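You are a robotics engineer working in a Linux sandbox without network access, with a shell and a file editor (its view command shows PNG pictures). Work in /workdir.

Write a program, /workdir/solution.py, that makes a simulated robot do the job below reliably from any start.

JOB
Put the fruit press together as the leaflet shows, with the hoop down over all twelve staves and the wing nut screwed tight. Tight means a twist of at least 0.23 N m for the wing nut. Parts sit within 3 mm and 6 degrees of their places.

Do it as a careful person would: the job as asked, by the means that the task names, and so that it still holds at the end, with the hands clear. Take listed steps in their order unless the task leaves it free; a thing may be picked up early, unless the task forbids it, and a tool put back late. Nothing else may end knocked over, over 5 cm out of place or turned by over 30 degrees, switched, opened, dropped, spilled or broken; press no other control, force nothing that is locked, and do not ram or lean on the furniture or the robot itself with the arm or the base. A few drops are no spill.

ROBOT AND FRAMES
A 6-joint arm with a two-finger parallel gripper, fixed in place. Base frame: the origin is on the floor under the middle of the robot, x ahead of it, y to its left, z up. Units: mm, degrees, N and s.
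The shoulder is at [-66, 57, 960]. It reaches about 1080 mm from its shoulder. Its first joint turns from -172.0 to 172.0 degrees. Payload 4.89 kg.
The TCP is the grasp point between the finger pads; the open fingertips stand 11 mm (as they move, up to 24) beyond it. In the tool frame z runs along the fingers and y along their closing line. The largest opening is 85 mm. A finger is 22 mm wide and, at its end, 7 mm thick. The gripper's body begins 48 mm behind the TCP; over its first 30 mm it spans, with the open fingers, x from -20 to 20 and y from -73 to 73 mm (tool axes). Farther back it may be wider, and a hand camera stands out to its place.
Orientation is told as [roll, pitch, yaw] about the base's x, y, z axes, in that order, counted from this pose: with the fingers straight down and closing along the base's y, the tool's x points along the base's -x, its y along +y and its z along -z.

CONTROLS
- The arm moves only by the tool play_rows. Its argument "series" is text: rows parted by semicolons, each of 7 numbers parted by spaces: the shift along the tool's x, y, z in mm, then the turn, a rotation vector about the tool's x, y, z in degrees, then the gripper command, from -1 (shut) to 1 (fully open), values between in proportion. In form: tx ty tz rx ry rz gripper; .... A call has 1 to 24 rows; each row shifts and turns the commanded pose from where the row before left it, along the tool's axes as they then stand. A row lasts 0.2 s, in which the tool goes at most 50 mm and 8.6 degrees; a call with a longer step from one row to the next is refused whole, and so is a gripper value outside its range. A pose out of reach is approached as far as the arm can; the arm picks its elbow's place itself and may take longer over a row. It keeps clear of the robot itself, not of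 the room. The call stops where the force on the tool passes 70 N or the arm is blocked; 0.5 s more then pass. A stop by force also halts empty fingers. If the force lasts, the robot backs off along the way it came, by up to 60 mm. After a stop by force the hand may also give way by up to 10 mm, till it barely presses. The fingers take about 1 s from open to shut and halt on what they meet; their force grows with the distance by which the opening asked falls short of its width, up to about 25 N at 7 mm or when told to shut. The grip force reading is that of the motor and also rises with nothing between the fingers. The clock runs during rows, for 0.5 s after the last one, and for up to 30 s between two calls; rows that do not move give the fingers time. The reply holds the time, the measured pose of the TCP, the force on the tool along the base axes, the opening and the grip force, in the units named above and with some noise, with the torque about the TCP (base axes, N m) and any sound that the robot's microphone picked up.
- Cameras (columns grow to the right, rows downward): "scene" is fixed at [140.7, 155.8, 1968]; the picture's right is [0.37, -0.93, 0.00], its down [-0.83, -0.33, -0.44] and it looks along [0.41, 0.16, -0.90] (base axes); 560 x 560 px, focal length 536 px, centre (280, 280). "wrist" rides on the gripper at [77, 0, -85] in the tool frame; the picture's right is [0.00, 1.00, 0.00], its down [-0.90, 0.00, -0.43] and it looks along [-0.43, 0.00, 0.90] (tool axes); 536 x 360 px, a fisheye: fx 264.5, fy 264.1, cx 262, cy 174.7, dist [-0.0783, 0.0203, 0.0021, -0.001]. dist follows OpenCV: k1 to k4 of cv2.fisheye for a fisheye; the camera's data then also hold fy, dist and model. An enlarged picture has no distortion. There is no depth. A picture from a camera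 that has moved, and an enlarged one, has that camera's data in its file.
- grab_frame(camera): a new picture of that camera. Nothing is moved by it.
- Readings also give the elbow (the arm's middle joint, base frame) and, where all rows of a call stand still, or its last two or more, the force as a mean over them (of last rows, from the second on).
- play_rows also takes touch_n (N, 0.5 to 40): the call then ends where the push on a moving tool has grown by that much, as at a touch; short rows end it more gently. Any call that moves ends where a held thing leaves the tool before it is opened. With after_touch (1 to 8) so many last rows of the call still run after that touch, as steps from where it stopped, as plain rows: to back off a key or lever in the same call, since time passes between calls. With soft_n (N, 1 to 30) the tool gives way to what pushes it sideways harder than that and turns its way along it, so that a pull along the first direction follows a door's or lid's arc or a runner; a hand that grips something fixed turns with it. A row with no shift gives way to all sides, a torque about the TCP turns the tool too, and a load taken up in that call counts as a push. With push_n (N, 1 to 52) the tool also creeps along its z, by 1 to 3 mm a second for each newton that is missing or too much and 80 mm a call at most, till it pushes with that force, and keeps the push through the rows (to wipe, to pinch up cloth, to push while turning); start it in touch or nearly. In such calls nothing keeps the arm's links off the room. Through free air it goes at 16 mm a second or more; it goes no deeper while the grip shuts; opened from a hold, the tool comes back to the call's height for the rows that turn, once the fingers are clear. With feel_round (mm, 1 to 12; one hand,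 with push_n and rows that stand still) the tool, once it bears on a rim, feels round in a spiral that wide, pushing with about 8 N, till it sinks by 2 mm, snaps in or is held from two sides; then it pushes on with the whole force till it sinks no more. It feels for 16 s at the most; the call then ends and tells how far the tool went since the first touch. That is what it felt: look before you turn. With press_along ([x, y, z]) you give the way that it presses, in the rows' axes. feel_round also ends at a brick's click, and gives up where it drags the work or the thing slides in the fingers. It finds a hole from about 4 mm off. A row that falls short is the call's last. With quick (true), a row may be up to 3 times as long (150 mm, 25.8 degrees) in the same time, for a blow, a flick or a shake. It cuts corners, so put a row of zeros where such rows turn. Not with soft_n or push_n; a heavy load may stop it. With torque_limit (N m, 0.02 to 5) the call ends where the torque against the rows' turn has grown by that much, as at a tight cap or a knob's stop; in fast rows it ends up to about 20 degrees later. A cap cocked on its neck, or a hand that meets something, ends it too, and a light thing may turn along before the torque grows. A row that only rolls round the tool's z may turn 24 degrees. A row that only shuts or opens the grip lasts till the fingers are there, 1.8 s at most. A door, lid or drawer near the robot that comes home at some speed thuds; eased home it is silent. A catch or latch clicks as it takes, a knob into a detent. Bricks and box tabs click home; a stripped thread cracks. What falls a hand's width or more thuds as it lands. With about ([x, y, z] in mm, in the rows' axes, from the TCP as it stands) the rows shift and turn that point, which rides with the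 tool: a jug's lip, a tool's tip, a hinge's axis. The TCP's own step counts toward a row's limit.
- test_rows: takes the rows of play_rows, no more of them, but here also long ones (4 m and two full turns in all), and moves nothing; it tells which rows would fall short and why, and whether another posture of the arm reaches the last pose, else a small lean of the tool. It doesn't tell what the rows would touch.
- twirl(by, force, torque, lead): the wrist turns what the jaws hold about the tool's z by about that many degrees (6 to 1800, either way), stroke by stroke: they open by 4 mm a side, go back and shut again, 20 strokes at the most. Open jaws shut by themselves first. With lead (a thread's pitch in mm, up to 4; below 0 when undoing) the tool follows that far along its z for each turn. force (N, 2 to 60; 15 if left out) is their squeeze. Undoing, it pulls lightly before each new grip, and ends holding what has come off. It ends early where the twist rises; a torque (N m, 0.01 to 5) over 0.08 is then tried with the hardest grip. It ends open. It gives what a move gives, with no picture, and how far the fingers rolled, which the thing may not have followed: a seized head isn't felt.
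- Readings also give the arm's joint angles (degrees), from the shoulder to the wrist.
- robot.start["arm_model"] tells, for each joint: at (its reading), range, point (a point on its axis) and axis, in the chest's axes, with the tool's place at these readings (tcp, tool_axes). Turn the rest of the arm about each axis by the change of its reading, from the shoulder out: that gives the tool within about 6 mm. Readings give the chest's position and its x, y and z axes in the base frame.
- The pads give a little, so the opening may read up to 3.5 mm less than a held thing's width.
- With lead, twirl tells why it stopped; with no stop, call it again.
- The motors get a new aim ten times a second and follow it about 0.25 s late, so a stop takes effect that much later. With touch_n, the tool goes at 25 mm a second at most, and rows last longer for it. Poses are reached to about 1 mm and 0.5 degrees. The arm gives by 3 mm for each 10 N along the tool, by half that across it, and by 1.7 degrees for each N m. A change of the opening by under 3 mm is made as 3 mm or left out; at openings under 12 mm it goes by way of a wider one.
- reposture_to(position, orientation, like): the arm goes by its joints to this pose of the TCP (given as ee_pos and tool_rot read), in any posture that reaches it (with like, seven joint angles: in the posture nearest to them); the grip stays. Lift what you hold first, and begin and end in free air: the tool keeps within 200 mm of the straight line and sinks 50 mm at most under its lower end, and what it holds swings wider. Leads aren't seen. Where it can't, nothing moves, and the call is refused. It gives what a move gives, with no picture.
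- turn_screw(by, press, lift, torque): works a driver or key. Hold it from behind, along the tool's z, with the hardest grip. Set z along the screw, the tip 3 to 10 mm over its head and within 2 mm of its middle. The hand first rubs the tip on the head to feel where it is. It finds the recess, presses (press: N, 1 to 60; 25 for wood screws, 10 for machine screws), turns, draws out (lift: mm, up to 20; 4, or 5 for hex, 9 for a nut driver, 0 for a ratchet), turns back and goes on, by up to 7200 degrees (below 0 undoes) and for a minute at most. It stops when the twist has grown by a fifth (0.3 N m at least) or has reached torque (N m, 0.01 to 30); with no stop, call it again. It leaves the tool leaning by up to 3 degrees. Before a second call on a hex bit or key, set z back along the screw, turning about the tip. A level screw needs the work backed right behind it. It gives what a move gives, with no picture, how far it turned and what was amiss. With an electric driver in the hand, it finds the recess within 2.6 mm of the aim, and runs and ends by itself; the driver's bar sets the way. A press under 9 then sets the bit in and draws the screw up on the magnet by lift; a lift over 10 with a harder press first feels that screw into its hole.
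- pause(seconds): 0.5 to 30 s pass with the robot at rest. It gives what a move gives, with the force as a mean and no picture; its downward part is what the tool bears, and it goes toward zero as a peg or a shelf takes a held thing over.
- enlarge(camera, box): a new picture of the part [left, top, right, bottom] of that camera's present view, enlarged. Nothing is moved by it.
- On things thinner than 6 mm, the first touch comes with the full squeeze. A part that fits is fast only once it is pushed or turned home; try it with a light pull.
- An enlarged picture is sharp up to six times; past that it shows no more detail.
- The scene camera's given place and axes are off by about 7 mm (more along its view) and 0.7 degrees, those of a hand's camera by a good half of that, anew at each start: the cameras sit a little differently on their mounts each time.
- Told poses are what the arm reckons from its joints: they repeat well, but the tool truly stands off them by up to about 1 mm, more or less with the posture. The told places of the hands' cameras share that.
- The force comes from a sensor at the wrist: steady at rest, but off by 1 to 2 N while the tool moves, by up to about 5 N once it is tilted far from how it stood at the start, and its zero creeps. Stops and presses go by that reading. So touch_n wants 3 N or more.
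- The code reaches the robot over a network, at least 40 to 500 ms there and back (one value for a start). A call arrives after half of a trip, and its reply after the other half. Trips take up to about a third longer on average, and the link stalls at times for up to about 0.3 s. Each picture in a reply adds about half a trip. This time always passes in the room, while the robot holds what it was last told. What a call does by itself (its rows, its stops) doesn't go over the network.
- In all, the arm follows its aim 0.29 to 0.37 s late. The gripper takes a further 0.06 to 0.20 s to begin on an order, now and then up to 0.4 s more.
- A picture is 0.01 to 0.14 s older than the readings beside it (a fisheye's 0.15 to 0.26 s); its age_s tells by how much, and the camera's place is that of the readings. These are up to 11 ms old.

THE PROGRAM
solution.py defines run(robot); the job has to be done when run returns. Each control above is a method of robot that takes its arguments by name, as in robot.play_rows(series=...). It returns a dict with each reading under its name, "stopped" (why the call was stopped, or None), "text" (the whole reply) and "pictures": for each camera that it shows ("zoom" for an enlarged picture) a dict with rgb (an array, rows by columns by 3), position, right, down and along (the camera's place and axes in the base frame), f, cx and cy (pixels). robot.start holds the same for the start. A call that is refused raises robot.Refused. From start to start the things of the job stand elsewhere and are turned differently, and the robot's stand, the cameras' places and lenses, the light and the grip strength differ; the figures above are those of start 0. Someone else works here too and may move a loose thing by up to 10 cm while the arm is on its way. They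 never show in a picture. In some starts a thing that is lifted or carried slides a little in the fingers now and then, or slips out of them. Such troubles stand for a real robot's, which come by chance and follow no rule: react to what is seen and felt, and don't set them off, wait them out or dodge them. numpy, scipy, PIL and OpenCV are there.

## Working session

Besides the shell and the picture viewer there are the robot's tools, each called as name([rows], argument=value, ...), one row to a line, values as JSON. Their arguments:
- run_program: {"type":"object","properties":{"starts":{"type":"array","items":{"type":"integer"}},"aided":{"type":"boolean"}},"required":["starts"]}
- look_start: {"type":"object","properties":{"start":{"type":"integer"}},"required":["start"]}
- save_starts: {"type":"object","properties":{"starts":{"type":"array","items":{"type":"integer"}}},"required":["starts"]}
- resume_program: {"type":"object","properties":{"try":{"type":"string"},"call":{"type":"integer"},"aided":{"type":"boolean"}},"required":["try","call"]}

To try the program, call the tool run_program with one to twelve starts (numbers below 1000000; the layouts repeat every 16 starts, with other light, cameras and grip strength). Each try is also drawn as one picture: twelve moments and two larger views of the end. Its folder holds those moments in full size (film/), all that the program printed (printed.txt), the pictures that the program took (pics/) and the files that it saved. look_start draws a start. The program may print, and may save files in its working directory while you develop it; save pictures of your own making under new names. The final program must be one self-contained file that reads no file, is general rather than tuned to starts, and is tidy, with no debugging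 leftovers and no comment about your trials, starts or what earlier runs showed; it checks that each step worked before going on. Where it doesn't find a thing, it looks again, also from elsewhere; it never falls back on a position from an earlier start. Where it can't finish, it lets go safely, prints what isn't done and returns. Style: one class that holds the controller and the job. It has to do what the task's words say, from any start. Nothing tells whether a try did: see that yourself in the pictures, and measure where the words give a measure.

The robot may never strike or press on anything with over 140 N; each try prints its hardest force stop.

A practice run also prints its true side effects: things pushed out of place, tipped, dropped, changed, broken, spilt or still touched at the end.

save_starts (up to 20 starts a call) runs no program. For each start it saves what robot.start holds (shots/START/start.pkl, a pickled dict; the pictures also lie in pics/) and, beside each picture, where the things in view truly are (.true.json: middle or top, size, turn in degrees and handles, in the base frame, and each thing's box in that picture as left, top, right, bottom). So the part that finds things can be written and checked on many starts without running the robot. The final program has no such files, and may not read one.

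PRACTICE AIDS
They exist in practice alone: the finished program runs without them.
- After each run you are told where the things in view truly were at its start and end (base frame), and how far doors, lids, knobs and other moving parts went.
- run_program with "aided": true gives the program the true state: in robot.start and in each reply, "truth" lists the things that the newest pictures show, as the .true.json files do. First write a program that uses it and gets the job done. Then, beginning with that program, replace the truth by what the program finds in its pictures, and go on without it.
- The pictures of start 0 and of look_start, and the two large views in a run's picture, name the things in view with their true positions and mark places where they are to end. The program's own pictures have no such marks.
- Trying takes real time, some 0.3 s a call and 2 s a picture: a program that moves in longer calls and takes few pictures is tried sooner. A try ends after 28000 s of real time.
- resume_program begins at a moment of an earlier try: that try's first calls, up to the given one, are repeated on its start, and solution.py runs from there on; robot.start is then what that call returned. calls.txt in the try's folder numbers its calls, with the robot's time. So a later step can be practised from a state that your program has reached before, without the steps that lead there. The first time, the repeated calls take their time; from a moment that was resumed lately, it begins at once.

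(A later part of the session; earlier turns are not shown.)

run_program(starts=[101,111,105,112,113,114,115,119])

```text
start 101: the program ran to its end; ended at 1052 s after 557 calls; force stops 0; side effects: none; picture: runs/022_start101/film.png
truly, at the start (base frame, mm): fruit press pan middle [395.0, 246.0, 1008.0], turned -92.0 degrees; beech stave middle [311.0, 609.0, 962.0], turned -90.0 degrees; beech stave middle [312.0, 552.0, 962.0], turned -90.0 degrees; beech stave middle [312.0, 495.0, 962.0], turned -89.0 degrees; beech stave middle [371.0, 609.0, 962.0], turned -90.0 degrees; beech stave middle [372.0, 552.0, 962.0], turned -89.0 degrees; beech stave middle [372.0, 495.0, 962.0], turned -89.0 degrees; beech stave middle [431.0, 610.0, 962.0], turned -89.0 degrees; beech stave middle [432.0, 553.0, 962.0], turned -89.0 degrees; beech stave middle [432.0, 496.0, 962.0], turned -89.0 degrees; beech stave middle [491.0, 610.0, 962.0], turned -89.0 degrees; beech stave middle [492.0, 553.0, 962.0], turned -89.0 degrees; beech stave middle [492.0, 496.0, 962.0], turned -89.0 degrees; strainer disc middle [319.0, 40.0, 919.0], turned -89.0 degrees; pressing ram middle [296.0, -147.0, 955.0], turned 116.0 degrees; basket hoop middle [476.0, -73.0, 924.0], turned -89.0 degrees
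truly, at the end (base frame, mm): fruit press pan middle [396.0, 243.0, 1008.0], turned -95.0 degrees; beech stave middle [412.0, 303.0, 994.0], turned 175.0 degrees; beech stave middle [457.0, 206.0, 994.0], turned -126.0 degrees; beech stave middle [401.0, 180.0, 994.0], turned 175.0 degrees; beech stave middle [356.0, 278.0, 994.0], turned -125.0 degrees; beech stave middle [463.0, 268.0, 994.0], turned 115.0 degrees; beech stave middle [433.0, 185.0, 994.0], turned -155.0 degrees; beech stave middle [350.0, 216.0, 994.0], turned 115.0 degrees; beech stave middle [381.0, 298.0, 994.0], turned -156.0 degrees; beech stave middle [468.0, 236.0, 994.0], turned -96.0 degrees; beech stave middle [371.0, 191.0, 994.0], turned 144.0 degrees; beech stave middle [345.0, 248.0, 994.0], turned -96.0 degrees; beech stave middle [442.0, 292.0, 994.0], turned 145.0 degrees; strainer disc middle [407.0, 242.0, 951.0], turned -28.0 degrees; pressing ram middle [407.0, 242.0, 990.0], turned -119.0 degrees; basket hoop middle [406.0, 242.0, 1048.0], turned -66.0 degrees
  0.6] F[ 1.4 -2.4 -0.2] M[0.03 -0.05 0.04] w26.8
    #542 t1031 play n3 ok=True <408.2,241.7,1130.5 y8.7 l0.2> err[ 1.5 -0.4  0.5][-0.1  0.2  1.1] F[ 2.1 -2.2  0.4] M[-0.04 -0.06 0.22] w26.8
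    #543 t1032 play n3 ok=True <408.3,241.6,1130.4 y4.1 l0.2> err[ 1.6 -0.5  0.4][-0.1  0.2  1.4] F[ 1.5 -2.4  0.3] M[0.02 -0.10 0.30] w26.8
    #544 t1034 play n2 ok=True <408.2,241.5,1130.4 y-0.0 l0.4> err[ 1.5 -0.6  0.4][-0.2  0.3  1.2] F[ 1.8 -2.8  0.3] M[0.05 -0.05 0.37] w26.8
    #545 t1035 play n2 ok=True <408.0,241.5,1130.3 y-2.9 l0.4> err[ 1.3 -0.6  0.3][-0.3  0.3  1.3] F[ 2.7 -4.6  0.4] M[-0.01 -0.13 0.29] w26.8
    #546 t1036 play n2 ok=True <408.0,241.3,1130.3 y-7.0 l0.5> err[ 1.3 -0.8  0.3][0.  0.5 1.2] F[ 3.2 -4.4  0.4] M[-0.13 -0.14 0.26] w27.2
    #547 t1037 play n3 ok=True <407.9,241.3,1130.3 y-11.4 l0.3> err[ 1.2 -0.8  0.3][-0.1  0.3  1.1] F[-0.6 -4.3  0.5] M[-0.14 -0.02 0.19] w27.6
    #548 t1038 play n3 ok=True <407.5,241.2,1130.3 y-17.0 l0.5> err[ 0.8 -0.9  0.3][-0.2  0.5  0.8] F[ 0.5 -6.8  0.3] M[0.00 -0.06 0.17] w28.1
    #549 t1040 play n3 ok=True <407.1,241.5,1130.2 y-21.8 l0.4> err[ 0.4 -0.6  0.2][-0.1  0.4  1.5] F[-1.7 -4.3  0.4] M[0.06 -0.11 0.41] w28.1
    #550 t1041 play n2 ok=True <407.1,241.5,1130.2 y-24.3 l0.4> err[ 0.4 -0.6  0.2][-0.2  0.3  1.5] F[-1.6 -5.4  0.8] M[0.14 -0.15 0.47] w28.1
    #551 t1042 play n1 ok=True <407.1,241.4,1130.2 y-26.0 l0.2> err[ 0.4 -0.7  0.2][0.  0.2 1.8] F[-0.7 -4.6  2. ] M[-0.25 0.16 0.51] w28.1
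  #551 twist(0.04,161.18) = True Mz0.51 <407.1,241.4,1130.2 y-26.0 l0.2>
    #552 t1044 play n3 ok=True <407.0,241.4,1130.2 y-25.8 l0.2> err[ 0.3 -0.7  0.2][0.  0.2 2. ] F[-0.5 -0.1  0.6] M[0.03 -0.08 0.02] w54.5
    #553 t1046 play n5 ok=True <407.7,243.2,1155.1 y-26.9 l0.2> err[1.  1.1 0.1][0.  0.2 0.9] F[-0.3 -0.1  0.1] M[0.03 -0.04 0.00] w54.5
  #553 release(44) = None
    #555 t1049 play n13 ok=True <388.9,228.9,1200.5 y35.8 l2.2> err[0.6 0.4 0.1][0.  0.2 0.9] F[-0.1 -0.1 -0.3] M[0.01 -0.02 0.01] w54.5
    #556 track_pan(view115) = True  pan<406.8,242.2,899.2 y175.6 l0.0> s[0.68]
  #556 locate(wing nut) = <406.7,242.0,1097.6 y-168.1 l0.0> s0.71 rel<0.0,0.2,-0.7 y16.3 l0.0>
#556 tighten(wing nut,<406.1,246.1,1107.4 y-150.9 l0.0>) = None
The press is assembled and its wing nut is tight.
  #557 t1052 play n3 ok=True <388.8,228.8,1230.7 y35.7 l2.2> err[0.5 0.3 0.3][0.  0.2 0.8] F[-0.5 -0.2  0. ] M[0.05 -0.07 -0.02] w54.5
#557 withdraw() = None
END real 1738.801932811737 sim 1051.9 calls 557 pics 116 min j1 -38.9

start 111: the program ran to its end; ended at 1266 s after 596 calls; force stops 0; side effects: none; picture: runs/022_start111/film.png
truly, at the start (base frame, mm): fruit press pan middle [464.0, 215.0, 1008.0], turned -90.0 degrees; beech stave middle [358.0, 557.0, 962.0], turned -89.0 degrees; beech stave middle [359.0, 500.0, 962.0], turned -89.0 degrees; beech stave middle [360.0, 443.0, 962.0], turned -89.0 degrees; beech stave middle [418.0, 558.0, 962.0], turned -89.0 degrees; beech stave middle [419.0, 501.0, 962.0], turned -89.0 degrees; beech stave middle [420.0, 444.0, 962.0], turned -89.0 degrees; beech stave middle [478.0, 559.0, 962.0], turned -89.0 degrees; beech stave middle [479.0, 502.0, 962.0], turned -89.0 degrees; beech stave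 middle [480.0, 445.0, 962.0], turned -89.0 degrees; beech stave middle [538.0, 560.0, 962.0], turned -89.0 degrees; beech stave middle [539.0, 503.0, 962.0], turned -89.0 degrees; beech stave middle [540.0, 446.0, 962.0], turned -89.0 degrees; strainer disc middle [368.0, -12.0, 919.0], turned -89.0 degrees; pressing ram middle [337.0, -178.0, 955.0], turned -112.0 degrees; basket hoop middle [525.0, -124.0, 924.0], turned -89.0 degrees
truly, at the end (base frame, mm): fruit press pan middle [461.0, 218.0, 1008.0], turned -90.0 degrees; beech stave middle [503.0, 271.0, 994.0], turned 150.0 degrees; beech stave middle [525.0, 186.0, 994.0], turned -120.0 degrees; beech stave middle [471.0, 156.0, 994.0], turned 179.0 degrees; beech stave middle [419.0, 249.0, 994.0], turned -120.0 degrees; beech stave middle [526.0, 248.0, 994.0], turned 120.0 degrees; beech stave middle [503.0, 164.0, 994.0], turned -150.0 degrees; beech stave middle [418.0, 187.0, 994.0], turned 120.0 degrees; beech stave middle [473.0, 280.0, 994.0], turned 179.0 degrees; beech stave middle [534.0, 217.0, 994.0], turned -91.0 degrees; beech stave middle [441.0, 164.0, 994.0], turned 149.0 degrees; beech stave middle [410.0, 218.0, 994.0], turned -89.0 degrees; beech stave middle [441.0, 271.0, 994.0], turned -150.0 degrees; strainer disc middle [472.0, 218.0, 951.0], turned -8.0 degrees; pressing ram middle [471.0, 217.0, 990.0], turned -37.0 degrees; basket hoop middle [472.0, 219.0, 1048.0], turned -62.0 degrees
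lay n3 ok=True <474.1,215.1,1128.1 y-48.3 l0.7> err[ 0.5 -1.2  0.1][-0.6  0.3  0.1] F[-0.3  0.9  0.8] M[-0.15 -0.07 0.01] w80.4
    #580 t1229 play n8 ok=True <475.6,222.4,1128.1 y131.6 l0.3> err[ 2.   6.1 -1.9][0.3 0.1 0. ] F[0.  0.5 0.4] M[-0.09 -0.02 0.02] w80.4
    #581 t1232 play n3 ok=True <472.6,220.7,1129.7 y131.4 l0.9> err[-1.   4.4 -0.3][ 0.9  0.1 -0.2] F[-11.1  -5.6   3.8] M[-0.22 0.18 0.01] w26.4
    #582 t1234 play{'torque_limit': 0.12} n9 ok=True <474.7,219.4,1128.7 y-48.4 l0.9> err[1.1 3.1 0.7][-0.9  0.2  0. ] F[ -3.4 -10.9   6. ] M[-0.32 -0.02 0.05] w26.4
    #583 t1238 play n3 ok=True <473.8,217.8,1127.8 y-48.4 l0.6> err[ 0.2  1.5 -0.2][-0.6  0.2  0. ] F[-0.4  0.5  0.6] M[-0.08 -0.07 0.02] w80.0
    #584 t1240 play n8 ok=True <475.2,221.5,1128.7 y131.9 l0.4> err[ 1.6  5.2 -1.3][ 0.4 -0.   0.3] F[0.1 0.5 1. ] M[-0.07 0.00 0.01] w80.0
    #585 t1243 play n3 ok=True <472.6,219.4,1130.1 y131.7 l0.8> err[-1.   3.1  0.1][ 0.8 -0.   0.1] F[-9.7 -5.4  3.7] M[-0.23 0.13 0.00] w26.4
  #585 spin(<473.6,216.3,1130.0 y29.6 l0.0>,78.04) = False Mz0.00 <472.6,219.4,1130.1 y131.7 l0.8>
    #586 t1245 play n3 ok=True <471.8,218.1,1129.7 y131.7 l0.6> err[-1.8  1.8 -0.3][ 0.6 -0.   0.1] F[0.  0.6 0.6] M[-0.09 -0.01 0.00] w54.4
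    #587 t1247 play n5 ok=True <475.1,220.8,1153.3 y131.7 l0.6> err[ 1.5  4.5 -1.7][ 0.6 -0.   0.1] F[ 0.   0.6 -0.3] M[-0.08 -0.01 0.02] w54.4
  #587 release(44) = None
    #589 t1252 play n19 ok=True <455.9,210.7,1199.0 y27.5 l1.7> err[ 2.1  5.1 -0.7][-0.1 -0.3 -0.1] F[-0.2  0.2  0.2] M[-0.03 -0.04 0.01] w54.4
    #590 track_pan(view141) = True  pan<471.0,219.0,899.3 y179.7 l0.0> s[0.68]
  #590 locate(wing nut) = <470.4,218.7,1102.1 y-30.0 l0.0> s0.72 rel<0.6,0.3,3.9 y150.3 l0.0>
  #592 t1258 play n13 ok=True <473.2,223.7,1173.3 y-29.8 l0.3> err[ 2.2  4.7 -1.7][-0.1 -0.3  0.2] F[-0.2  0.3  0.3] M[-0.05 -0.06 0.03] w44.4
  #593 t1261 play{'touch_n': 5} n4 ok=True <472.8,223.7,1128.7 y-29.7 l0.3> err[ 1.8  4.7 -1.3][-0.1 -0.3  0.3] F[-0.2  0.3  0.5] M[-0.05 -0.04 0.03] w44.4
  #594 t1263 play n3 ok=True <471.3,221.0,1130.2 y-30.2 l0.5> err[0.3 2.  0.2][-0.5 -0.2 -0.2] F[-6.3 -7.6  3.4] M[-0.28 0.04 0.03] w28.0
Stopped: row 1 steps farther than a row can; nothing moved. Not done: tightening the wing nut.
  #596 t1265 play n4 ok=True <472.8,223.6,1188.8 y-30.2 l0.4> err[ 1.8  4.6 -1.3][-0.1 -0.4 -0.2] F[-0.2  0.6  0.2] M[-0.08 -0.04 0.02] w28.4
#596 withdraw() = None
END real 1805.8430631160736 sim 1265.4 calls 596 pics 142 min j1 -54.4

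start 105: the program ran to its end; ended at 1280 s after 613 calls; force stops 0; side effects: none; picture: runs/022_start105/film.png
truly, at the start (base frame, mm): fruit press pan middle [546.0, 300.0, 1008.0], turned -90.0 degrees; beech stave middle [458.0, 663.0, 962.0], turned -90.0 degrees; beech stave middle [458.0, 606.0, 962.0], turned -90.0 degrees; beech stave middle [459.0, 549.0, 962.0], turned -90.0 degrees; beech stave middle [518.0, 663.0, 962.0], turned -90.0 degrees; beech stave middle [518.0, 606.0, 962.0], turned -90.0 degrees; beech stave middle [519.0, 549.0, 962.0], turned -90.0 degrees; beech stave middle [578.0, 664.0, 962.0], turned -90.0 degrees; beech stave middle [578.0, 607.0, 962.0], turned -90.0 degrees; beech stave middle [579.0, 550.0, 962.0], turned -90.0 degrees; beech stave middle [638.0, 664.0, 962.0], turned -90.0 degrees; beech stave middle [638.0, 607.0, 962.0], turned -90.0 degrees; beech stave middle [639.0, 550.0, 962.0], turned -90.0 degrees; strainer disc middle [464.0, 94.0, 919.0], turned -90.0 degrees; pressing ram middle [425.0, -63.0, 955.0], turned 78.0 degrees; basket hoop middle [621.0, -19.0, 924.0], turned -90.0 degrees
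truly, at the end (base frame, mm): fruit press pan middle [539.0, 293.0, 1008.0], turned -95.0 degrees; beech stave middle [586.0, 342.0, 994.0], turned 144.0 degrees; beech stave middle [600.0, 256.0, 994.0], turned -125.0 degrees; beech stave middle [544.0, 230.0, 994.0], turned 175.0 degrees; beech stave middle [499.0, 327.0, 994.0], turned -126.0 degrees; beech stave middle [606.0, 317.0, 994.0], turned 114.0 degrees; beech stave middle [576.0, 235.0, 994.0], turned -155.0 degrees; beech stave middle [494.0, 266.0, 994.0], turned 115.0 degrees; beech stave middle [556.0, 353.0, 994.0], turned 175.0 degrees; beech stave middle [612.0, 285.0, 994.0], turned -95.0 degrees; beech stave middle [514.0, 241.0, 994.0], turned 144.0 degrees; beech stave middle [488.0, 298.0, 994.0], turned -95.0 degrees; beech stave middle [524.0, 348.0, 994.0], turned -155.0 degrees; strainer disc middle [551.0, 292.0, 951.0], turned -125.0 degrees; pressing ram middle [550.0, 292.0, 990.0], turned 81.0 degrees; basket hoop middle [551.0, 290.0, 1048.0], turned -65.0 degrees
 ok=True <550.1,291.9,1131.9 y43.9 l0.4> err[-0.2  1.5  2. ][-0.3  0.2  2.3] F[-5.3  2.7  0.9] M[-0.09 0.02 0.21] w28.1
    #598 t1258 play n3 ok=True <550.1,291.8,1131.9 y39.5 l0.3> err[-0.2  1.4  2. ][-0.1  0.3  2.5] F[-5.1  2.5  0.8] M[-0.06 0.03 0.25] w28.1
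    #599 t1259 play n3 ok=True <550.5,292.1,1131.7 y35.3 l0.3> err[0.2 1.7 1.8][-0.1  0.3  2.4] F[-2.   1.9  0.6] M[-0.03 0.02 0.26] w28.1
    #600 t1260 play n2 ok=True <550.4,291.9,1131.6 y31.2 l0.5> err[0.1 1.5 1.7][-0.1  0.5  2.3] F[-1.9  3.3  0.5] M[0.02 0.06 0.19] w27.7
    #601 t1262 play n3 ok=True <550.7,292.0,1131.6 y26.0 l0.6> err[0.4 1.6 1.7][0.  0.6 2. ] F[-1.2  4.4  0.6] M[-0.03 0.01 0.07] w27.7
    #602 t1263 play n3 ok=True <550.8,291.9,1131.6 y20.0 l0.4> err[0.5 1.5 1.7][0.  0.4 2. ] F[-3.2  2.3  0.5] M[0.08 0.11 0.06] w27.0
    #603 t1265 play n3 ok=True <551.0,291.8,1131.6 y14.7 l0.5> err[0.7 1.4 1.7][0.  0.5 2.7] F[-2.8  2.1  0.7] M[0.04 0.12 0.37] w27.0
    #604 t1266 play n2 ok=True <551.6,292.0,1131.6 y12.2 l0.4> err[1.3 1.6 1.7][0.  0.4 2.8] F[-2.6  1.8  0.4] M[-0.05 0.07 0.40] w27.0
    #605 t1268 play n2 ok=True <551.7,291.9,1131.6 y10.0 l0.4> err[1.4 1.5 1.7][0.  0.4 2.9] F[-0.4  0.1  0.8] M[0.05 0.03 0.44] w27.0
    #606 t1269 play n1 ok=True <551.6,291.9,1131.6 y8.0 l0.5> err[1.3 1.5 1.7][0.  0.5 2.9] F[-0.2 -0.3  0.3] M[0.03 -0.02 0.44] w27.0
    #607 t1270 play n1 ok=True <551.7,291.9,1131.6 y6.2 l0.5> err[1.4 1.5 1.7][0.  0.5 3.1] F[ 0.2 -0.4  0.5] M[0.01 0.01 0.52] w27.0
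  #607 twist(0.01,186.81) = True Mz0.52 <551.7,291.9,1131.6 y6.2 l0.5>
    #608 t1272 play n3 ok=True <551.7,291.8,1131.6 y5.1 l0.5> err[1.4 1.4 1.7][0.  0.5 2. ] F[0. 0. 0.] M[0.00 0.00 0.01] w54.0
    #609 t1274 play n5 ok=True <551.2,291.2,1156.1 y5.1 l0.5> err[0.9 0.8 1.2][0.  0.5 2. ] F[-0.2  0.5  0. ] M[-0.08 -0.01 0.01] w54.0
  #609 release(44) = None
    #611 t1276 play n8 ok=True <530.8,280.4,1201.7 y32.7 l2.5> err[0.9 0.8 1.5][-0.4  0.5  2.1] F[0.2 0.5 0.5] M[-0.06 0.05 0.01] w54.0
    #612 track_pan(view134) = True  pan<550.2,290.8,899.2 y174.6 l0.0> s[0.81]
  #612 locate(wing nut) = <549.9,290.8,1097.8 y-154.5 l0.0> s0.75 rel<0.3,0.0,-0.5 y30.9 l0.0>
#612 tighten(wing nut,<557.1,299.5,1107.9 y-136.4 l0.0>) = None
The press is assembled and its wing nut is tight.
  #613 t1280 play n3 ok=True <530.4,279.5,1231.4 y32.7 l2.5> err[ 0.5 -0.1  1.2][-0.4  0.5  2.1] F[0.1 0.5 0.2] M[-0.07 0.03 0.00] w54.0
#613 withdraw() = None
END real 2012.123621225357 sim 1279.6 calls 613 pics 135 min j1 -47.3

start 112: the program ran to its end; ended at 1271 s after 630 calls; force stops 0; side effects: none; picture: runs/022_start112/film.png
truly, at the start (base frame, mm): fruit press pan middle [609.0, 256.0, 1008.0], turned -96.0 degrees; beech stave middle [515.0, 612.0, 962.0], turned -90.0 degrees; beech stave middle [515.0, 555.0, 962.0], turned -90.0 degrees; beech stave middle [515.0, 498.0, 962.0], turned -90.0 degrees; beech stave middle [575.0, 612.0, 962.0], turned -90.0 degrees; beech stave middle [575.0, 555.0, 962.0], turned -90.0 degrees; beech stave middle [575.0, 498.0, 962.0], turned -90.0 degrees; beech stave middle [635.0, 612.0, 962.0], turned -90.0 degrees; beech stave middle [635.0, 555.0, 962.0], turned -90.0 degrees; beech stave middle [635.0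, 498.0, 962.0], turned -90.0 degrees; beech stave middle [695.0, 612.0, 962.0], turned -90.0 degrees; beech stave middle [695.0, 555.0, 962.0], turned -90.0 degrees; beech stave middle [695.0, 498.0, 962.0], turned -90.0 degrees; strainer disc middle [478.0, 55.0, 919.0], turned -85.0 degrees; pressing ram middle [517.0, -93.0, 955.0], turned -90.0 degrees; basket hoop middle [673.0, -71.0, 924.0], turned -90.0 degrees
truly, at the end (base frame, mm): fruit press pan middle [612.0, 255.0, 1008.0], turned -96.0 degrees; beech stave middle [659.0, 303.0, 994.0], turned 144.0 degrees; beech stave middle [672.0, 217.0, 994.0], turned -126.0 degrees; beech stave middle [616.0, 192.0, 994.0], turned 173.0 degrees; beech stave middle [597.0, 310.0, 994.0], turned -156.0 degrees; beech stave middle [684.0, 247.0, 994.0], turned -96.0 degrees; beech stave middle [647.0, 197.0, 994.0], turned -156.0 degrees; beech stave middle [561.0, 260.0, 994.0], turned -96.0 degrees; beech stave middle [629.0, 315.0, 994.0], turned 174.0 degrees; beech stave middle [586.0, 203.0, 994.0], turned 145.0 degrees; beech stave middle [566.0, 228.0, 994.0], turned 113.0 degrees; beech stave middle [573.0, 289.0, 994.0], turned -126.0 degrees; strainer disc middle [622.0, 254.0, 951.0], turned -31.0 degrees; pressing ram middle [623.0, 253.0, 990.0], turned -49.0 degrees; basket hoop middle [624.0, 252.0, 1048.0], turned -66.0 degrees; round pressing block middle [621.0, 253.0, 1080.0], turned -68.0 degrees
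 M[0.29 -0.09 -0.03] w28.0
    #615 t1249 play n3 ok=True <621.1,253.6,1128.4 y1.0 l0.0> err[-1.7  0.2 -0.1][0.  0.  1.8] F[-0.5  0.9  1.3] M[-0.33 -0.11 0.11] w28.0
    #616 t1250 play n3 ok=True <621.2,253.7,1128.3 y-4.6 l0.0> err[-1.6  0.3 -0.2][0.  0.  1.9] F[-0.1  1.   0.5] M[-0.16 -0.14 0.26] w28.0
    #617 t1252 play n2 ok=True <621.2,253.7,1128.3 y-8.5 l0.1> err[-1.6  0.3 -0.2][ 0.1 -0.1  1.9] F[-1.   2.9  0.9] M[0.02 -0.05 0.32] w28.0
    #618 t1253 play n2 ok=True <621.4,253.7,1128.3 y-11.5 l0.1> err[-1.4  0.3 -0.2][ 0.1 -0.1  2. ] F[-0.7  2.6  1.2] M[0.06 -0.07 0.26] w28.0
    #619 t1254 play n2 ok=True <621.7,253.7,1128.3 y-15.6 l0.2> err[-1.1  0.3 -0.2][ 0.2 -0.1  1.8] F[-0.7  3.   0.8] M[-0.01 -0.09 0.19] w27.7
    #620 t1255 play n3 ok=True <621.7,253.8,1128.3 y-20.8 l0.2> err[-1.1  0.4 -0.2][ 0.2 -0.1  1.4] F[-0.3  2.8  1.1] M[0.02 -0.09 0.10] w27.7
    #621 t1257 play n3 ok=True <621.7,253.8,1128.3 y-26.4 l0.2> err[-1.1  0.4 -0.2][ 0.2 -0.1  1.6] F[-0.3  2.4  1.5] M[-0.02 -0.12 0.11] w26.9
    #622 t1258 play n3 ok=True <621.2,254.0,1128.2 y-31.7 l0.1> err[-1.6  0.6 -0.3][ 0.1 -0.1  2.1] F[-1.5  2.6  0.8] M[0.21 -0.12 0.41] w26.9
    #623 t1259 play n2 ok=True <621.3,254.1,1128.2 y-33.7 l0.1> err[-1.5  0.7 -0.3][ 0.1 -0.1  2.1] F[-1.8  2.9  2. ] M[-0.05 0.05 0.37] w26.9
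    #624 t1260 play n2 ok=True <621.3,254.1,1128.2 y-36.1 l0.2> err[-1.5  0.7 -0.3][ 0.1 -0.2  2.2] F[2.4 4.3 1. ] M[0.00 -0.13 0.51] w26.9
  #624 twist(0.00,145.81) = True Mz0.51 <621.3,254.1,1128.2 y-36.1 l0.2>
    #625 t1263 play n3 ok=True <621.3,254.1,1128.2 y-36.2 l0.2> err[-1.5  0.7 -0.3][ 0.1 -0.2  2.1] F[-0.2  0.   1. ] M[-0.02 -0.04 0.00] w54.0
    #626 t1264 play n5 ok=True <620.8,252.8,1153.2 y-36.7 l0.2> err[-2.  -0.6 -0.3][ 0.1 -0.2  1.6] F[-0.2 -0.4  0.2] M[0.06 -0.05 -0.02] w54.0
  #626 release(44) = None
    #628 t1268 play n13 ok=True <600.8,243.0,1197.7 y25.7 l1.9> err[-0.6 -1.  -0.7][ 0.3 -0.1  1.5] F[-0.5 -0.1  0.4] M[0.01 -0.08 -0.02] w54.0
    #629 track_pan(view141) = True  pan<622.9,253.0,897.9 y174.2 l0.0> s[0.85]
  #629 locate(wing nut) = <622.5,252.8,1096.9 y162.3 l0.0> s0.75 rel<0.4,0.2,0.0 y-12.0 l0.0>
#629 tighten(wing nut,<620.5,254.4,1106.0 y175.4 l0.0>) = None
The press is assembled and its wing nut is tight.
  #630 t1271 play n3 ok=True <600.3,242.8,1228.3 y25.7 l1.9> err[-1.1 -1.2 -0.1][ 0.3 -0.1  1.5] F[-0.3 -0.1  0.4] M[0.01 -0.05 -0.01] w54.0
#630 withdraw() = None
END real 1855.9226772785187 sim 1271.2 calls 630 pics 142 min j1 -33.6

start 113: the program ran to its end; ended at 1386 s after 729 calls; force stops 0; side effects: none; picture: runs/022_start113/film.png
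truly, at the start (base frame, mm): fruit press pan middle [570.0, 238.0, 1008.0], turned -93.0 degrees; beech stave middle [515.0, 612.0, 962.0], turned -90.0 degrees; beech stave middle [515.0, 555.0, 962.0], turned -90.0 degrees; beech stave middle [515.0, 498.0, 962.0], turned -90.0 degrees; beech stave middle [575.0, 612.0, 962.0], turned -90.0 degrees; beech stave middle [575.0, 555.0, 962.0], turned -90.0 degrees; beech stave middle [575.0, 498.0, 962.0], turned -90.0 degrees; beech stave middle [635.0, 612.0, 962.0], turned -90.0 degrees; beech stave middle [635.0, 555.0, 962.0], turned -90.0 degrees; beech stave middle [635.0, 498.0, 962.0], turned -90.0 degrees; beech stave middle [695.0, 612.0, 962.0], turned -90.0 degrees; beech stave middle [695.0, 555.0, 962.0], turned -90.0 degrees; beech stave middle [695.0, 498.0, 962.0], turned -90.0 degrees; strainer disc middle [517.0, 43.0, 919.0], turned -90.0 degrees; pressing ram middle [526.0, -102.0, 955.0], turned 77.0 degrees; basket hoop middle [673.0, -71.0, 924.0], turned -90.0 degrees
truly, at the end (base frame, mm): fruit press pan middle [565.0, 250.0, 1008.0], turned -98.0 degrees; beech stave middle [613.0, 297.0, 994.0], turned 142.0 degrees; beech stave middle [625.0, 211.0, 994.0], turned -128.0 degrees; beech stave middle [567.0, 187.0, 994.0], turned 172.0 degrees; beech stave middle [552.0, 306.0, 994.0], turned -158.0 degrees; beech stave middle [637.0, 240.0, 994.0], turned 82.0 degrees; beech stave middle [599.0, 191.0, 994.0], turned -158.0 degrees; beech stave middle [514.0, 257.0, 994.0], turned -97.0 degrees; beech stave middle [585.0, 310.0, 994.0], turned 173.0 degrees; beech stave middle [518.0, 225.0, 994.0], turned 112.0 degrees; beech stave middle [537.0, 200.0, 994.0], turned 142.0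 degrees; beech stave middle [527.0, 287.0, 994.0], turned -127.0 degrees; strainer disc middle [576.0, 249.0, 951.0], turned -61.0 degrees; pressing ram middle [576.0, 249.0, 990.0], turned 99.0 degrees; basket hoop middle [575.0, 250.0, 1048.0], turned -83.0 degrees; round pressing block middle [575.0, 248.0, 1062.0], turned -131.0 degrees
] F[ 4.1 -3.6  0.1] M[-0.11 0.06 0.25] w28.0
    #714 t1365 play n2 ok=True <574.4,247.7,1129.9 y31.1 l0.2> err[-1.1 -1.   0.4][-0.1  0.2  1.2] F[ 4.4 -0.5 -0.3] M[-0.08 0.03 0.20] w28.0
    #715 t1366 play n3 ok=True <574.6,247.8,1129.9 y26.4 l0.2> err[-0.9 -0.9  0.4][0.1 0.2 1.1] F[ 2.3 -2.1 -0.5] M[-0.12 -0.06 0.15] w27.6
    #716 t1368 play n3 ok=True <574.2,247.9,1129.9 y20.9 l0.3> err[-1.3 -0.8  0.4][-0.2 -0.2  0.9] F[ 2.4 -1.6 -0.2] M[-0.10 0.05 0.00] w27.2
    #717 t1369 play n3 ok=True <574.4,248.1,1130.2 y15.4 l0.3> err[-1.1 -0.6  0.7][-0.2 -0.2  1.4] F[ 3.7 -2.1  0.3] M[-0.04 0.16 0.29] w26.4
    #718 t1371 play n2 ok=True <574.4,248.2,1130.1 y12.2 l0.3> err[-1.1 -0.5  0.6][-0.2 -0.2  1.7] F[ 2.4 -2.4  0.1] M[0.08 0.04 0.37] w26.4
    #719 t1372 play n2 ok=True <574.3,248.3,1130.1 y9.6 l0.2> err[-1.2 -0.4  0.6][-0.2 -0.1  1.6] F[ 2.7 -2.9 -0.5] M[0.03 0.01 0.38] w26.8
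    #720 t1373 play n2 ok=True <574.3,248.3,1130.1 y7.5 l0.3> err[-1.2 -0.4  0.6][-0.3 -0.1  1.8] F[ 3.  -2.3 -0.2] M[-0.09 0.14 0.40] w26.8
    #721 t1374 play n2 ok=True <574.2,248.3,1130.0 y5.2 l0.1> err[-1.3 -0.4  0.5][-0.1 -0.1  1.7] F[ 3.4 -2.6  0.4] M[-0.11 0.15 0.39] w26.8
    #722 t1376 play n2 ok=True <574.2,248.4,1130.0 y3.1 l0.2> err[-1.3 -0.3  0.5][-0.2  0.   1.8] F[ 2.5 -3.   1. ] M[0.05 0.19 0.43] w26.8
    #723 t1377 play n1 ok=True <574.1,248.5,1130.0 y1.3 l0.2> err[-1.4 -0.2  0.5][-0.2  0.   2. ] F[ 2.2 -2.5 -0.1] M[-0.18 0.02 0.60] w26.8
  #723 twist(0.00,180.34) = True Mz0.60 <574.1,248.5,1130.0 y1.3 l0.2>
    #724 t1379 play n3 ok=True <573.5,249.2,1129.9 y0.1 l0.1> err[-2.   0.5  0.4][-0.1 -0.1  0.8] F[ 0.2  0.3 -0.6] M[-0.08 0.01 0.00] w54.0
    #725 t1381 play n5 ok=True <573.6,248.6,1154.2 y0.1 l0.1> err[-1.9 -0.1 -0.3][-0.1 -0.1  0.8] F[ 1.1 -0.1 -1.1] M[-0.02 0.14 0.00] w54.0
  #725 release(44) = None
    #727 t1383 play n8 ok=True <552.4,238.0,1199.6 y26.6 l2.1> err[-2.1 -0.4 -0. ][-0.2  0.1  0.8] F[ 0.7  0.5 -1. ] M[-0.11 0.08 -0.01] w54.0
    #728 track_pan(view146) = True  pan<575.6,249.0,898.9 y173.9 l0.0> s[0.73]
  #728 locate(wing nut) = <575.6,248.9,1097.0 y-159.3 l0.0> s0.73 rel<-0.0,0.1,-0.9 y26.8 l0.0>
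#728 tighten(wing nut,<581.1,238.1,1106.9 y-138.8 l0.0>) = None
The press is assembled and its wing nut is tight.
  #729 t1386 play n3 ok=True <552.3,238.1,1229.4 y26.6 l2.1> err[-2.2 -0.3 -0.2][-0.2  0.1  0.8] F[ 0.2  0.7 -1.1] M[-0.13 0.00 -0.02] w54.0
#729 withdraw() = None
END real 2387.664174079895 sim 1386.4 calls 729 pics 147 min j1 -34.7

start 114: the program ran to its end; ended at 828 s after 443 calls; force stops 0; side effects: none; picture: runs/022_start114/film.png
truly, at the start (base frame, mm): fruit press pan middle [505.0, 350.0, 1008.0], turned -90.0 degrees; beech stave middle [415.0, 712.0, 962.0], turned -90.0 degrees; beech stave middle [415.0, 655.0, 962.0], turned -90.0 degrees; beech stave middle [415.0, 598.0, 962.0], turned -90.0 degrees; beech stave middle [475.0, 712.0, 962.0], turned -90.0 degrees; beech stave middle [475.0, 655.0, 962.0], turned -90.0 degrees; beech stave middle [475.0, 598.0, 962.0], turned -90.0 degrees; beech stave middle [535.0, 712.0, 962.0], turned -90.0 degrees; beech stave middle [535.0, 655.0, 962.0], turned -90.0 degrees; beech stave middle [535.0, 598.0, 962.0], turned -90.0 degrees; beech stave middle [595.0, 712.0, 962.0], turned -90.0 degrees; beech stave middle [595.0, 655.0, 962.0], turned -90.0 degrees; beech stave middle [595.0, 598.0, 962.0], turned -90.0 degrees; strainer disc middle [390.0, 145.0, 919.0], turned 28.0 degrees; pressing ram middle [375.0, -8.0, 955.0], turned 76.0 degrees; basket hoop middle [573.0, 29.0, 924.0], turned -90.0 degrees
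truly, at the end (base frame, mm): fruit press pan middle [505.0, 350.0, 1008.0], turned -90.0 degrees; beech stave middle [400.0, 480.0, 910.0], turned -89.0 degrees; beech stave middle [570.0, 319.0, 994.0], turned -120.0 degrees; beech stave middle [516.0, 288.0, 994.0], turned 180.0 degrees; beech stave middle [485.0, 404.0, 994.0], turned -150.0 degrees; beech stave middle [570.0, 381.0, 994.0], turned 120.0 degrees; beech stave middle [547.0, 296.0, 994.0], turned -149.0 degrees; beech stave middle [454.0, 350.0, 994.0], turned -89.0 degrees; beech stave middle [516.0, 412.0, 994.0], turned 180.0 degrees; beech stave middle [578.0, 350.0, 994.0], turned -90.0 degrees; beech stave middle [462.0, 319.0, 994.0], turned 120.0 degrees; beech stave middle [463.0, 381.0, 994.0], turned -120.0 degrees; beech stave middle [547.0, 404.0, 994.0], turned 150.0 degrees; pressing ram middle [516.0, 350.0, 990.0], turned 102.0 degrees; basket hoop middle [573.0, 29.0, 924.0], turned -90.0 degrees; round pressing block middle [694.0, 64.0, 909.0], turned -178.0 degrees
(stave 12)
      #370 t706 real896 > take_stock([view87,view88,view89,view90,view91,view92,..],[stave])
      #370 take_stock([view87,view88,view89,view90,view91,view92,..],[stave]) = None
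        loose hoop<572.8,29.5,908.7 y-0.0 l0.0>s0.68 block<358.0,681.8,909.2 y-0.0 l0.0>s0.68 block<538.6,199.4,909.1 y-0.0 l0.0>s0.64 washer<330.6,321.2,899.2 y-0.0 l0.0>s0.58 block<693.9,64.8,899.4 y-0.0 l0.0>s0.57 nut<617.2,782.8,899.1 y163.9 l0.0>s0.51
      #391 t736 real929 > take_stock([view94,view95,view96,view97,view98,view99,..],[stave])
      #391 take_stock([view94,view95,view96,view97,view98,view99,..],[stave]) = None
        loose hoop<572.8,29.5,908.7 y-0.0 l0.0>s0.68 block<358.0,681.8,909.2 y-0.0 l0.0>s0.68 block<538.6,199.4,909.1 y-0.0 l0.0>s0.64 washer<330.6,321.2,899.2 y-0.0 l0.0>s0.58 block<693.9,64.8,899.4 y-0.0 l0.0>s0.57 nut<617.2,782.8,899.1 y163.9 l0.0>s0.51
      #412 t768 real965 > take_stock([view101,view102,view103,view104,view105,view106,..],[stave])
      #412 take_stock([view101,view102,view103,view104,view105,view106,..],[stave]) = None
        loose hoop<572.8,29.5,908.7 y-0.0 l0.0>s0.68 block<358.0,681.8,909.2 y-0.0 l0.0>s0.68 block<538.6,199.4,909.1 y-0.0 l0.0>s0.64 washer<330.6,321.2,899.2 y-0.0 l0.0>s0.58 block<693.9,64.8,899.4 y-0.0 l0.0>s0.57 nut<617.2,782.8,899.1 y163.9 l0.0>s0.51
      #433 t800 real1001 > take_stock([view108,view109,view110,view111,view112,view113,..],[stave])
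      #433 take_stock([view108,view109,view110,view111,view112,view113,..],[stave]) = None
        loose hoop<572.8,29.5,908.7 y-0.0 l0.0>s0.68 block<358.0,681.8,909.2 y-0.0 l0.0>s0.68 block<538.6,199.4,909.1 y-0.0 l0.0>s0.64 washer<330.6,321.2,899.2 y-0.0 l0.0>s0.58 block<693.9,64.8,899.4 y-0.0 l0.0>s0.57 nut<617.2,782.8,899.1 y163.9 l0.0>s0.51 stave<317.4,414.3,899.3 y86.4 l0.0>s0.33
        #442 t824 real1030 > take_stock([view116,view117],{'stave': None})
        #442 take_stock([view116,view117],{'stave': None}) = None
          loose hoop<572.8,29.5,908.7 y-0.0 l0.0>s0.68 block<358.0,681.8,909.2 y-0.0 l0.0>s0.68 block<538.6,199.4,909.1 y-0.0 l0.0>s0.64 washer<330.8,321.7,899.1 y-0.0 l0.0>s0.58 block<693.9,64.8,899.4 y-0.0 l0.0>s0.57 nut<617.2,782.8,899.1 y163.9 l0.0>s0.51
      #442 review(stave<317.4,414.3,899.3 y86.4 l0.0>s0.33) = None
Stopped: no stave was found. Not done: stave 12, hoop, block 1, block 2, block 3, washer, wing nut, tightening the wing nut.
#443 withdraw() = None
END real 1036.56520819664 sim 828.2 calls 443 pics 118 min j1 -48.1

start 115: the program ran to its end; ended at 1313 s after 602 calls; force stops 0; side effects: none; picture: runs/022_start115/film.png
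truly, at the start (base frame, mm): fruit press pan middle [455.0, 350.0, 1008.0], turned -90.0 degrees; beech stave middle [365.0, 712.0, 962.0], turned -90.0 degrees; beech stave middle [365.0, 655.0, 962.0], turned -90.0 degrees; beech stave middle [365.0, 598.0, 962.0], turned -90.0 degrees; beech stave middle [425.0, 712.0, 962.0], turned -90.0 degrees; beech stave middle [425.0, 655.0, 962.0], turned -90.0 degrees; beech stave middle [425.0, 598.0, 962.0], turned -90.0 degrees; beech stave middle [485.0, 712.0, 962.0], turned -90.0 degrees; beech stave middle [485.0, 655.0, 962.0], turned -90.0 degrees; beech stave middle [485.0, 598.0, 962.0], turned -90.0 degrees; beech stave middle [545.0, 712.0, 962.0], turned -90.0 degrees; beech stave middle [545.0, 655.0, 962.0], turned -90.0 degrees; beech stave middle [545.0, 598.0, 962.0], turned -90.0 degrees; strainer disc middle [343.0, 162.0, 919.0], turned -157.0 degrees; pressing ram middle [338.0, -25.0, 955.0], turned -19.0 degrees; basket hoop middle [523.0, 29.0, 924.0], turned -90.0 degrees
truly, at the end (base frame, mm): fruit press pan middle [458.0, 349.0, 1008.0], turned -91.0 degrees; beech stave middle [469.0, 411.0, 994.0], turned 179.0 degrees; beech stave middle [522.0, 318.0, 994.0], turned -120.0 degrees; beech stave middle [468.0, 287.0, 994.0], turned 180.0 degrees; beech stave middle [416.0, 381.0, 994.0], turned -121.0 degrees; beech stave middle [523.0, 379.0, 994.0], turned 120.0 degrees; beech stave middle [499.0, 295.0, 994.0], turned -151.0 degrees; beech stave middle [415.0, 318.0, 994.0], turned 119.0 degrees; beech stave middle [439.0, 403.0, 994.0], turned -150.0 degrees; beech stave middle [531.0, 349.0, 994.0], turned -91.0 degrees; beech stave middle [437.0, 296.0, 994.0], turned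 150.0 degrees; beech stave middle [407.0, 350.0, 994.0], turned -91.0 degrees; beech stave middle [501.0, 402.0, 994.0], turned 149.0 degrees; strainer disc middle [470.0, 349.0, 951.0], turned -68.0 degrees; pressing ram middle [469.0, 349.0, 990.0], turned -37.0 degrees; basket hoop middle [468.0, 349.0, 1048.0], turned -76.0 degrees
  1.3] F[0.4 0.8 0.9] M[-0.22 0.00 0.12] w28.1
    #587 t1288 play n3 ok=True <467.8,348.9,1130.4 y11.9 l0.4> err[-1.5 -0.3 -0.3][-0.  -0.4  1.2] F[0.5 0.6 0.4] M[-0.05 0.02 0.21] w28.1
    #588 t1290 play n3 ok=True <467.8,348.9,1130.4 y7.8 l0.4> err[-1.5 -0.3 -0.3][-0.  -0.4  1.4] F[0.4 0.2 0.3] M[0.04 0.04 0.16] w28.1
    #589 t1291 play n3 ok=True <467.4,349.2,1130.3 y2.7 l0.4> err[-1.9 -0.  -0.4][ 0.1 -0.4  1.2] F[ 1.2  3.6 -0.1] M[-0.06 0.08 0.09] w27.7
    #590 t1293 play n3 ok=True <467.6,349.3,1130.3 y-3.4 l0.4> err[-1.7  0.1 -0.4][ 0.2 -0.4  0.8] F[0.4 4.  0. ] M[-0.05 0.06 -0.06] w27.4
    #591 t1294 play n3 ok=True <467.8,349.4,1130.4 y-8.9 l0.2> err[-1.5  0.2 -0.3][-0.1 -0.2  1.3] F[1.8 3.8 0.4] M[0.01 0.14 0.23] w26.3
    #592 t1296 play n2 ok=True <467.7,349.5,1130.4 y-12.6 l0.2> err[-1.6  0.3 -0.3][-0.  -0.2  1.6] F[2.2 4.3 0.1] M[-0.03 0.18 0.27] w26.3
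    #593 t1297 play n2 ok=True <467.6,349.6,1130.4 y-16.1 l0.2> err[-1.7  0.4 -0.3][-0.1 -0.2  1.6] F[ 1.3  3.4 -0.2] M[0.24 -0.02 0.33] w26.6
    #594 t1298 play n2 ok=True <467.8,349.6,1130.4 y-18.8 l0.4> err[-1.5  0.4 -0.3][-0.  -0.4  1.7] F[-1.7  4.3  0.6] M[0.04 0.00 0.41] w26.6
    #595 t1300 play n1 ok=True <467.7,349.7,1130.4 y-20.9 l0.1> err[-1.6  0.5 -0.3][-0.  -0.1  1.6] F[-1.1  4.7 -0.2] M[-0.02 0.04 0.37] w26.6
    #596 t1301 play n2 ok=True <467.9,349.7,1130.3 y-23.0 l0.3> err[-1.4  0.5 -0.4][-0.1 -0.3  1.7] F[-0.9  3.8  0. ] M[0.20 0.10 0.45] w26.6
  #596 twist(-0.02,146.27) = True Mz0.45 <467.9,349.7,1130.3 y-23.0 l0.3>
    #597 t1304 play n3 ok=True <467.9,349.7,1130.3 y-23.1 l0.4> err[-1.4  0.5 -0.4][-0.1 -0.4  1.6] F[ 1.  -0.1 -0.3] M[0.04 0.13 -0.01] w54.4
    #598 t1306 play n5 ok=True <467.4,348.8,1155.4 y-23.6 l0.4> err[-1.9 -0.4 -0.3][-0.1 -0.4  1.1] F[ 0.4  0.3 -0.3] M[-0.01 0.02 -0.03] w54.4
  #598 release(44) = None
    #600 t1310 play n13 ok=True <450.4,332.9,1200.8 y41.2 l1.7> err[-1.  -1.1 -0.2][ 0.1 -0.3  0.7] F[ 0.7  0.1 -0.9] M[0.02 0.08 -0.02] w54.4
    #601 track_pan(view129) = True  pan<469.3,349.2,899.9 y179.9 l0.0> s[0.67]
  #601 locate(wing nut) = <469.2,349.2,1098.2 y176.0 l0.0> s0.64 rel<0.2,0.1,-0.8 y-3.9 l0.0>
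#601 tighten(wing nut,<466.3,350.1,1108.5 y-169.7 l0.0>) = None
The press is assembled and its wing nut is tight.
  #602 t1313 play n3 ok=True <450.4,333.0,1230.7 y41.2 l1.7> err[-1.  -1.  -0.3][ 0.1 -0.3  0.7] F[0.2 0.4 0.2] M[-0.02 0.03 -0.03] w54.4
#602 withdraw() = None
END real 1974.765601158142 sim 1312.8 calls 602 pics 130 min j1 -68.3

start 119: the program ran to its end; ended at 1216 s after 618 calls; force stops 0; side effects: none; picture: runs/022_start119/film.png
truly, at the start (base frame, mm): fruit press pan middle [417.0, 181.0, 1008.0], turned -86.0 degrees; beech stave middle [315.0, 562.0, 962.0], turned -90.0 degrees; beech stave middle [315.0, 505.0, 962.0], turned -90.0 degrees; beech stave middle [315.0, 448.0, 962.0], turned -90.0 degrees; beech stave middle [375.0, 562.0, 962.0], turned -90.0 degrees; beech stave middle [375.0, 505.0, 962.0], turned -90.0 degrees; beech stave middle [375.0, 448.0, 962.0], turned -90.0 degrees; beech stave middle [435.0, 562.0, 962.0], turned -90.0 degrees; beech stave middle [435.0, 505.0, 962.0], turned -90.0 degrees; beech stave middle [435.0, 448.0, 962.0], turned -90.0 degrees; beech stave middle [495.0, 562.0, 962.0], turned -90.0 degrees; beech stave middle [495.0, 505.0, 962.0], turned -90.0 degrees; beech stave middle [495.0, 448.0, 962.0], turned -90.0 degrees; strainer disc middle [315.0, -24.0, 919.0], turned -90.0 degrees; pressing ram middle [316.0, -166.0, 955.0], turned -19.0 degrees; basket hoop middle [473.0, -121.0, 924.0], turned -90.0 degrees
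truly, at the end (base frame, mm): fruit press pan middle [415.0, 185.0, 1008.0], turned -94.0 degrees; beech stave middle [461.0, 236.0, 994.0], turned 147.0 degrees; beech stave middle [477.0, 150.0, 994.0], turned -124.0 degrees; beech stave middle [422.0, 123.0, 994.0], turned 176.0 degrees; beech stave middle [374.0, 219.0, 994.0], turned -124.0 degrees; beech stave middle [482.0, 212.0, 994.0], turned 117.0 degrees; beech stave middle [453.0, 129.0, 994.0], turned -154.0 degrees; beech stave middle [370.0, 157.0, 994.0], turned 116.0 degrees; beech stave middle [399.0, 240.0, 994.0], turned -154.0 degrees; beech stave middle [488.0, 180.0, 994.0], turned -94.0 degrees; beech stave middle [392.0, 133.0, 994.0], turned 146.0 degrees; beech stave middle [364.0, 189.0, 994.0], turned -93.0 degrees; beech stave middle [430.0, 247.0, 994.0], turned 177.0 degrees; strainer disc middle [427.0, 185.0, 951.0], turned 50.0 degrees; pressing ram middle [425.0, 185.0, 990.0], turned 83.0 degrees; basket hoop middle [426.0, 186.0, 1048.0], turned -81.0 degrees
  2.6] M[0.17 -0.01 0.12] w28.0
    #603 t1197 play n3 ok=True <424.9,183.4,1130.7 y44.6 l0.6> err[-1.2 -1.8  0.2][ 0.1 -0.6  2.7] F[ 0.5 -1.6  0.5] M[0.23 0.12 0.10] w28.0
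    #604 t1198 play n3 ok=True <424.8,183.5,1130.6 y38.8 l0.6> err[-1.3 -1.7  0.1][-0.  -0.6  2.9] F[-1.2 -0.7  0.5] M[0.11 -0.13 0.38] w28.0
    #605 t1199 play n2 ok=True <424.8,183.6,1130.6 y36.1 l0.6> err[-1.3 -1.6  0.1][-0.1 -0.6  2.7] F[-0.6 -0.9  0.3] M[0.12 -0.07 0.35] w28.0
    #606 t1200 play n2 ok=True <424.6,183.8,1130.5 y33.1 l0.6> err[-1.5 -1.4  0. ][-0.1 -0.6  2.6] F[-0.5 -1.   0.4] M[0.16 -0.05 0.23] w28.0
    #607 t1202 play n3 ok=True <424.6,183.9,1130.5 y28.7 l0.6> err[-1.5 -1.3  0. ][-0.1 -0.6  2.6] F[-0.4 -0.8  0.4] M[0.14 -0.02 0.19] w27.5
    #608 t1203 play n3 ok=True <424.5,184.1,1130.5 y23.6 l0.6> err[-1.6 -1.1  0. ][-0.2 -0.6  2.4] F[-0.5 -1.1  0.6] M[0.19 -0.02 0.08] w27.2
    #609 t1204 play n3 ok=True <424.4,184.2,1130.5 y18.0 l0.5> err[-1.7 -1.   0. ][-0.3 -0.4  2.8] F[-0.9 -0.8  0.3] M[0.14 -0.06 0.35] w26.9
    #610 t1206 play n2 ok=True <424.4,184.3,1130.5 y15.3 l0.5> err[-1.7 -0.9  0. ][-0.2 -0.5  2.9] F[-0.4 -1.1  0.6] M[0.13 -0.05 0.41] w26.4
    #611 t1207 play n2 ok=True <424.4,184.3,1130.5 y13.2 l0.5> err[-1.7 -0.9  0. ][-0.2 -0.5  3. ] F[-0.6 -1.6  0.4] M[0.14 -0.05 0.43] w26.9
    #612 t1208 play n1 ok=True <424.6,184.2,1130.4 y11.3 l0.4> err[-1.5 -1.  -0.1][-0.2 -0.4  3.1] F[-2.5  0.8  0.5] M[0.32 0.13 0.48] w26.9
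  #612 twist(0.01,198.11) = True Mz0.48 <424.6,184.2,1130.4 y11.3 l0.4>
    #613 t1209 play n3 ok=True <425.0,183.4,1130.7 y10.3 l0.4> err[-1.1 -1.8  0.2][-0.2 -0.4  2.1] F[-0.3 -0.9 -0.4] M[0.14 -0.02 0.01] w54.1
    #614 t1211 play n5 ok=True <424.9,183.8,1154.4 y10.3 l0.4> err[-1.2 -1.4 -1.1][-0.2 -0.4  2.1] F[-0.4 -1.3 -0.4] M[0.18 -0.04 -0.02] w54.1
  #614 release(44) = None
    #616 t1214 play n7 ok=True <405.9,173.5,1200.2 y29.2 l1.5> err[-0.1 -1.2 -0.2][-0.1 -0.5  2.3] F[-0.7 -0.4 -0.3] M[0.06 -0.09 -0.02] w54.1
    #617 track_pan(view129) = True  pan<425.8,185.1,899.8 y-176.8 l0.0> s[0.63]
  #617 locate(wing nut) = <425.8,185.0,1097.9 y-149.2 l0.0> s0.74 rel<0.0,0.1,-0.9 y27.6 l0.0>
#617 tighten(wing nut,<427.9,182.1,1107.9 y-130.9 l0.0>) = None
The press is assembled and its wing nut is tight.
  #618 t1216 play n3 ok=True <405.8,173.4,1230.4 y29.2 l1.5> err[-0.2 -1.3 -0. ][-0.1 -0.5  2.3] F[-0.7 -0.8  0.1] M[0.11 -0.10 -0.02] w54.1
#618 withdraw() = None
END real 1942.3724527359009 sim 1216.4 calls 618 pics 130 min j1 -41.9
```

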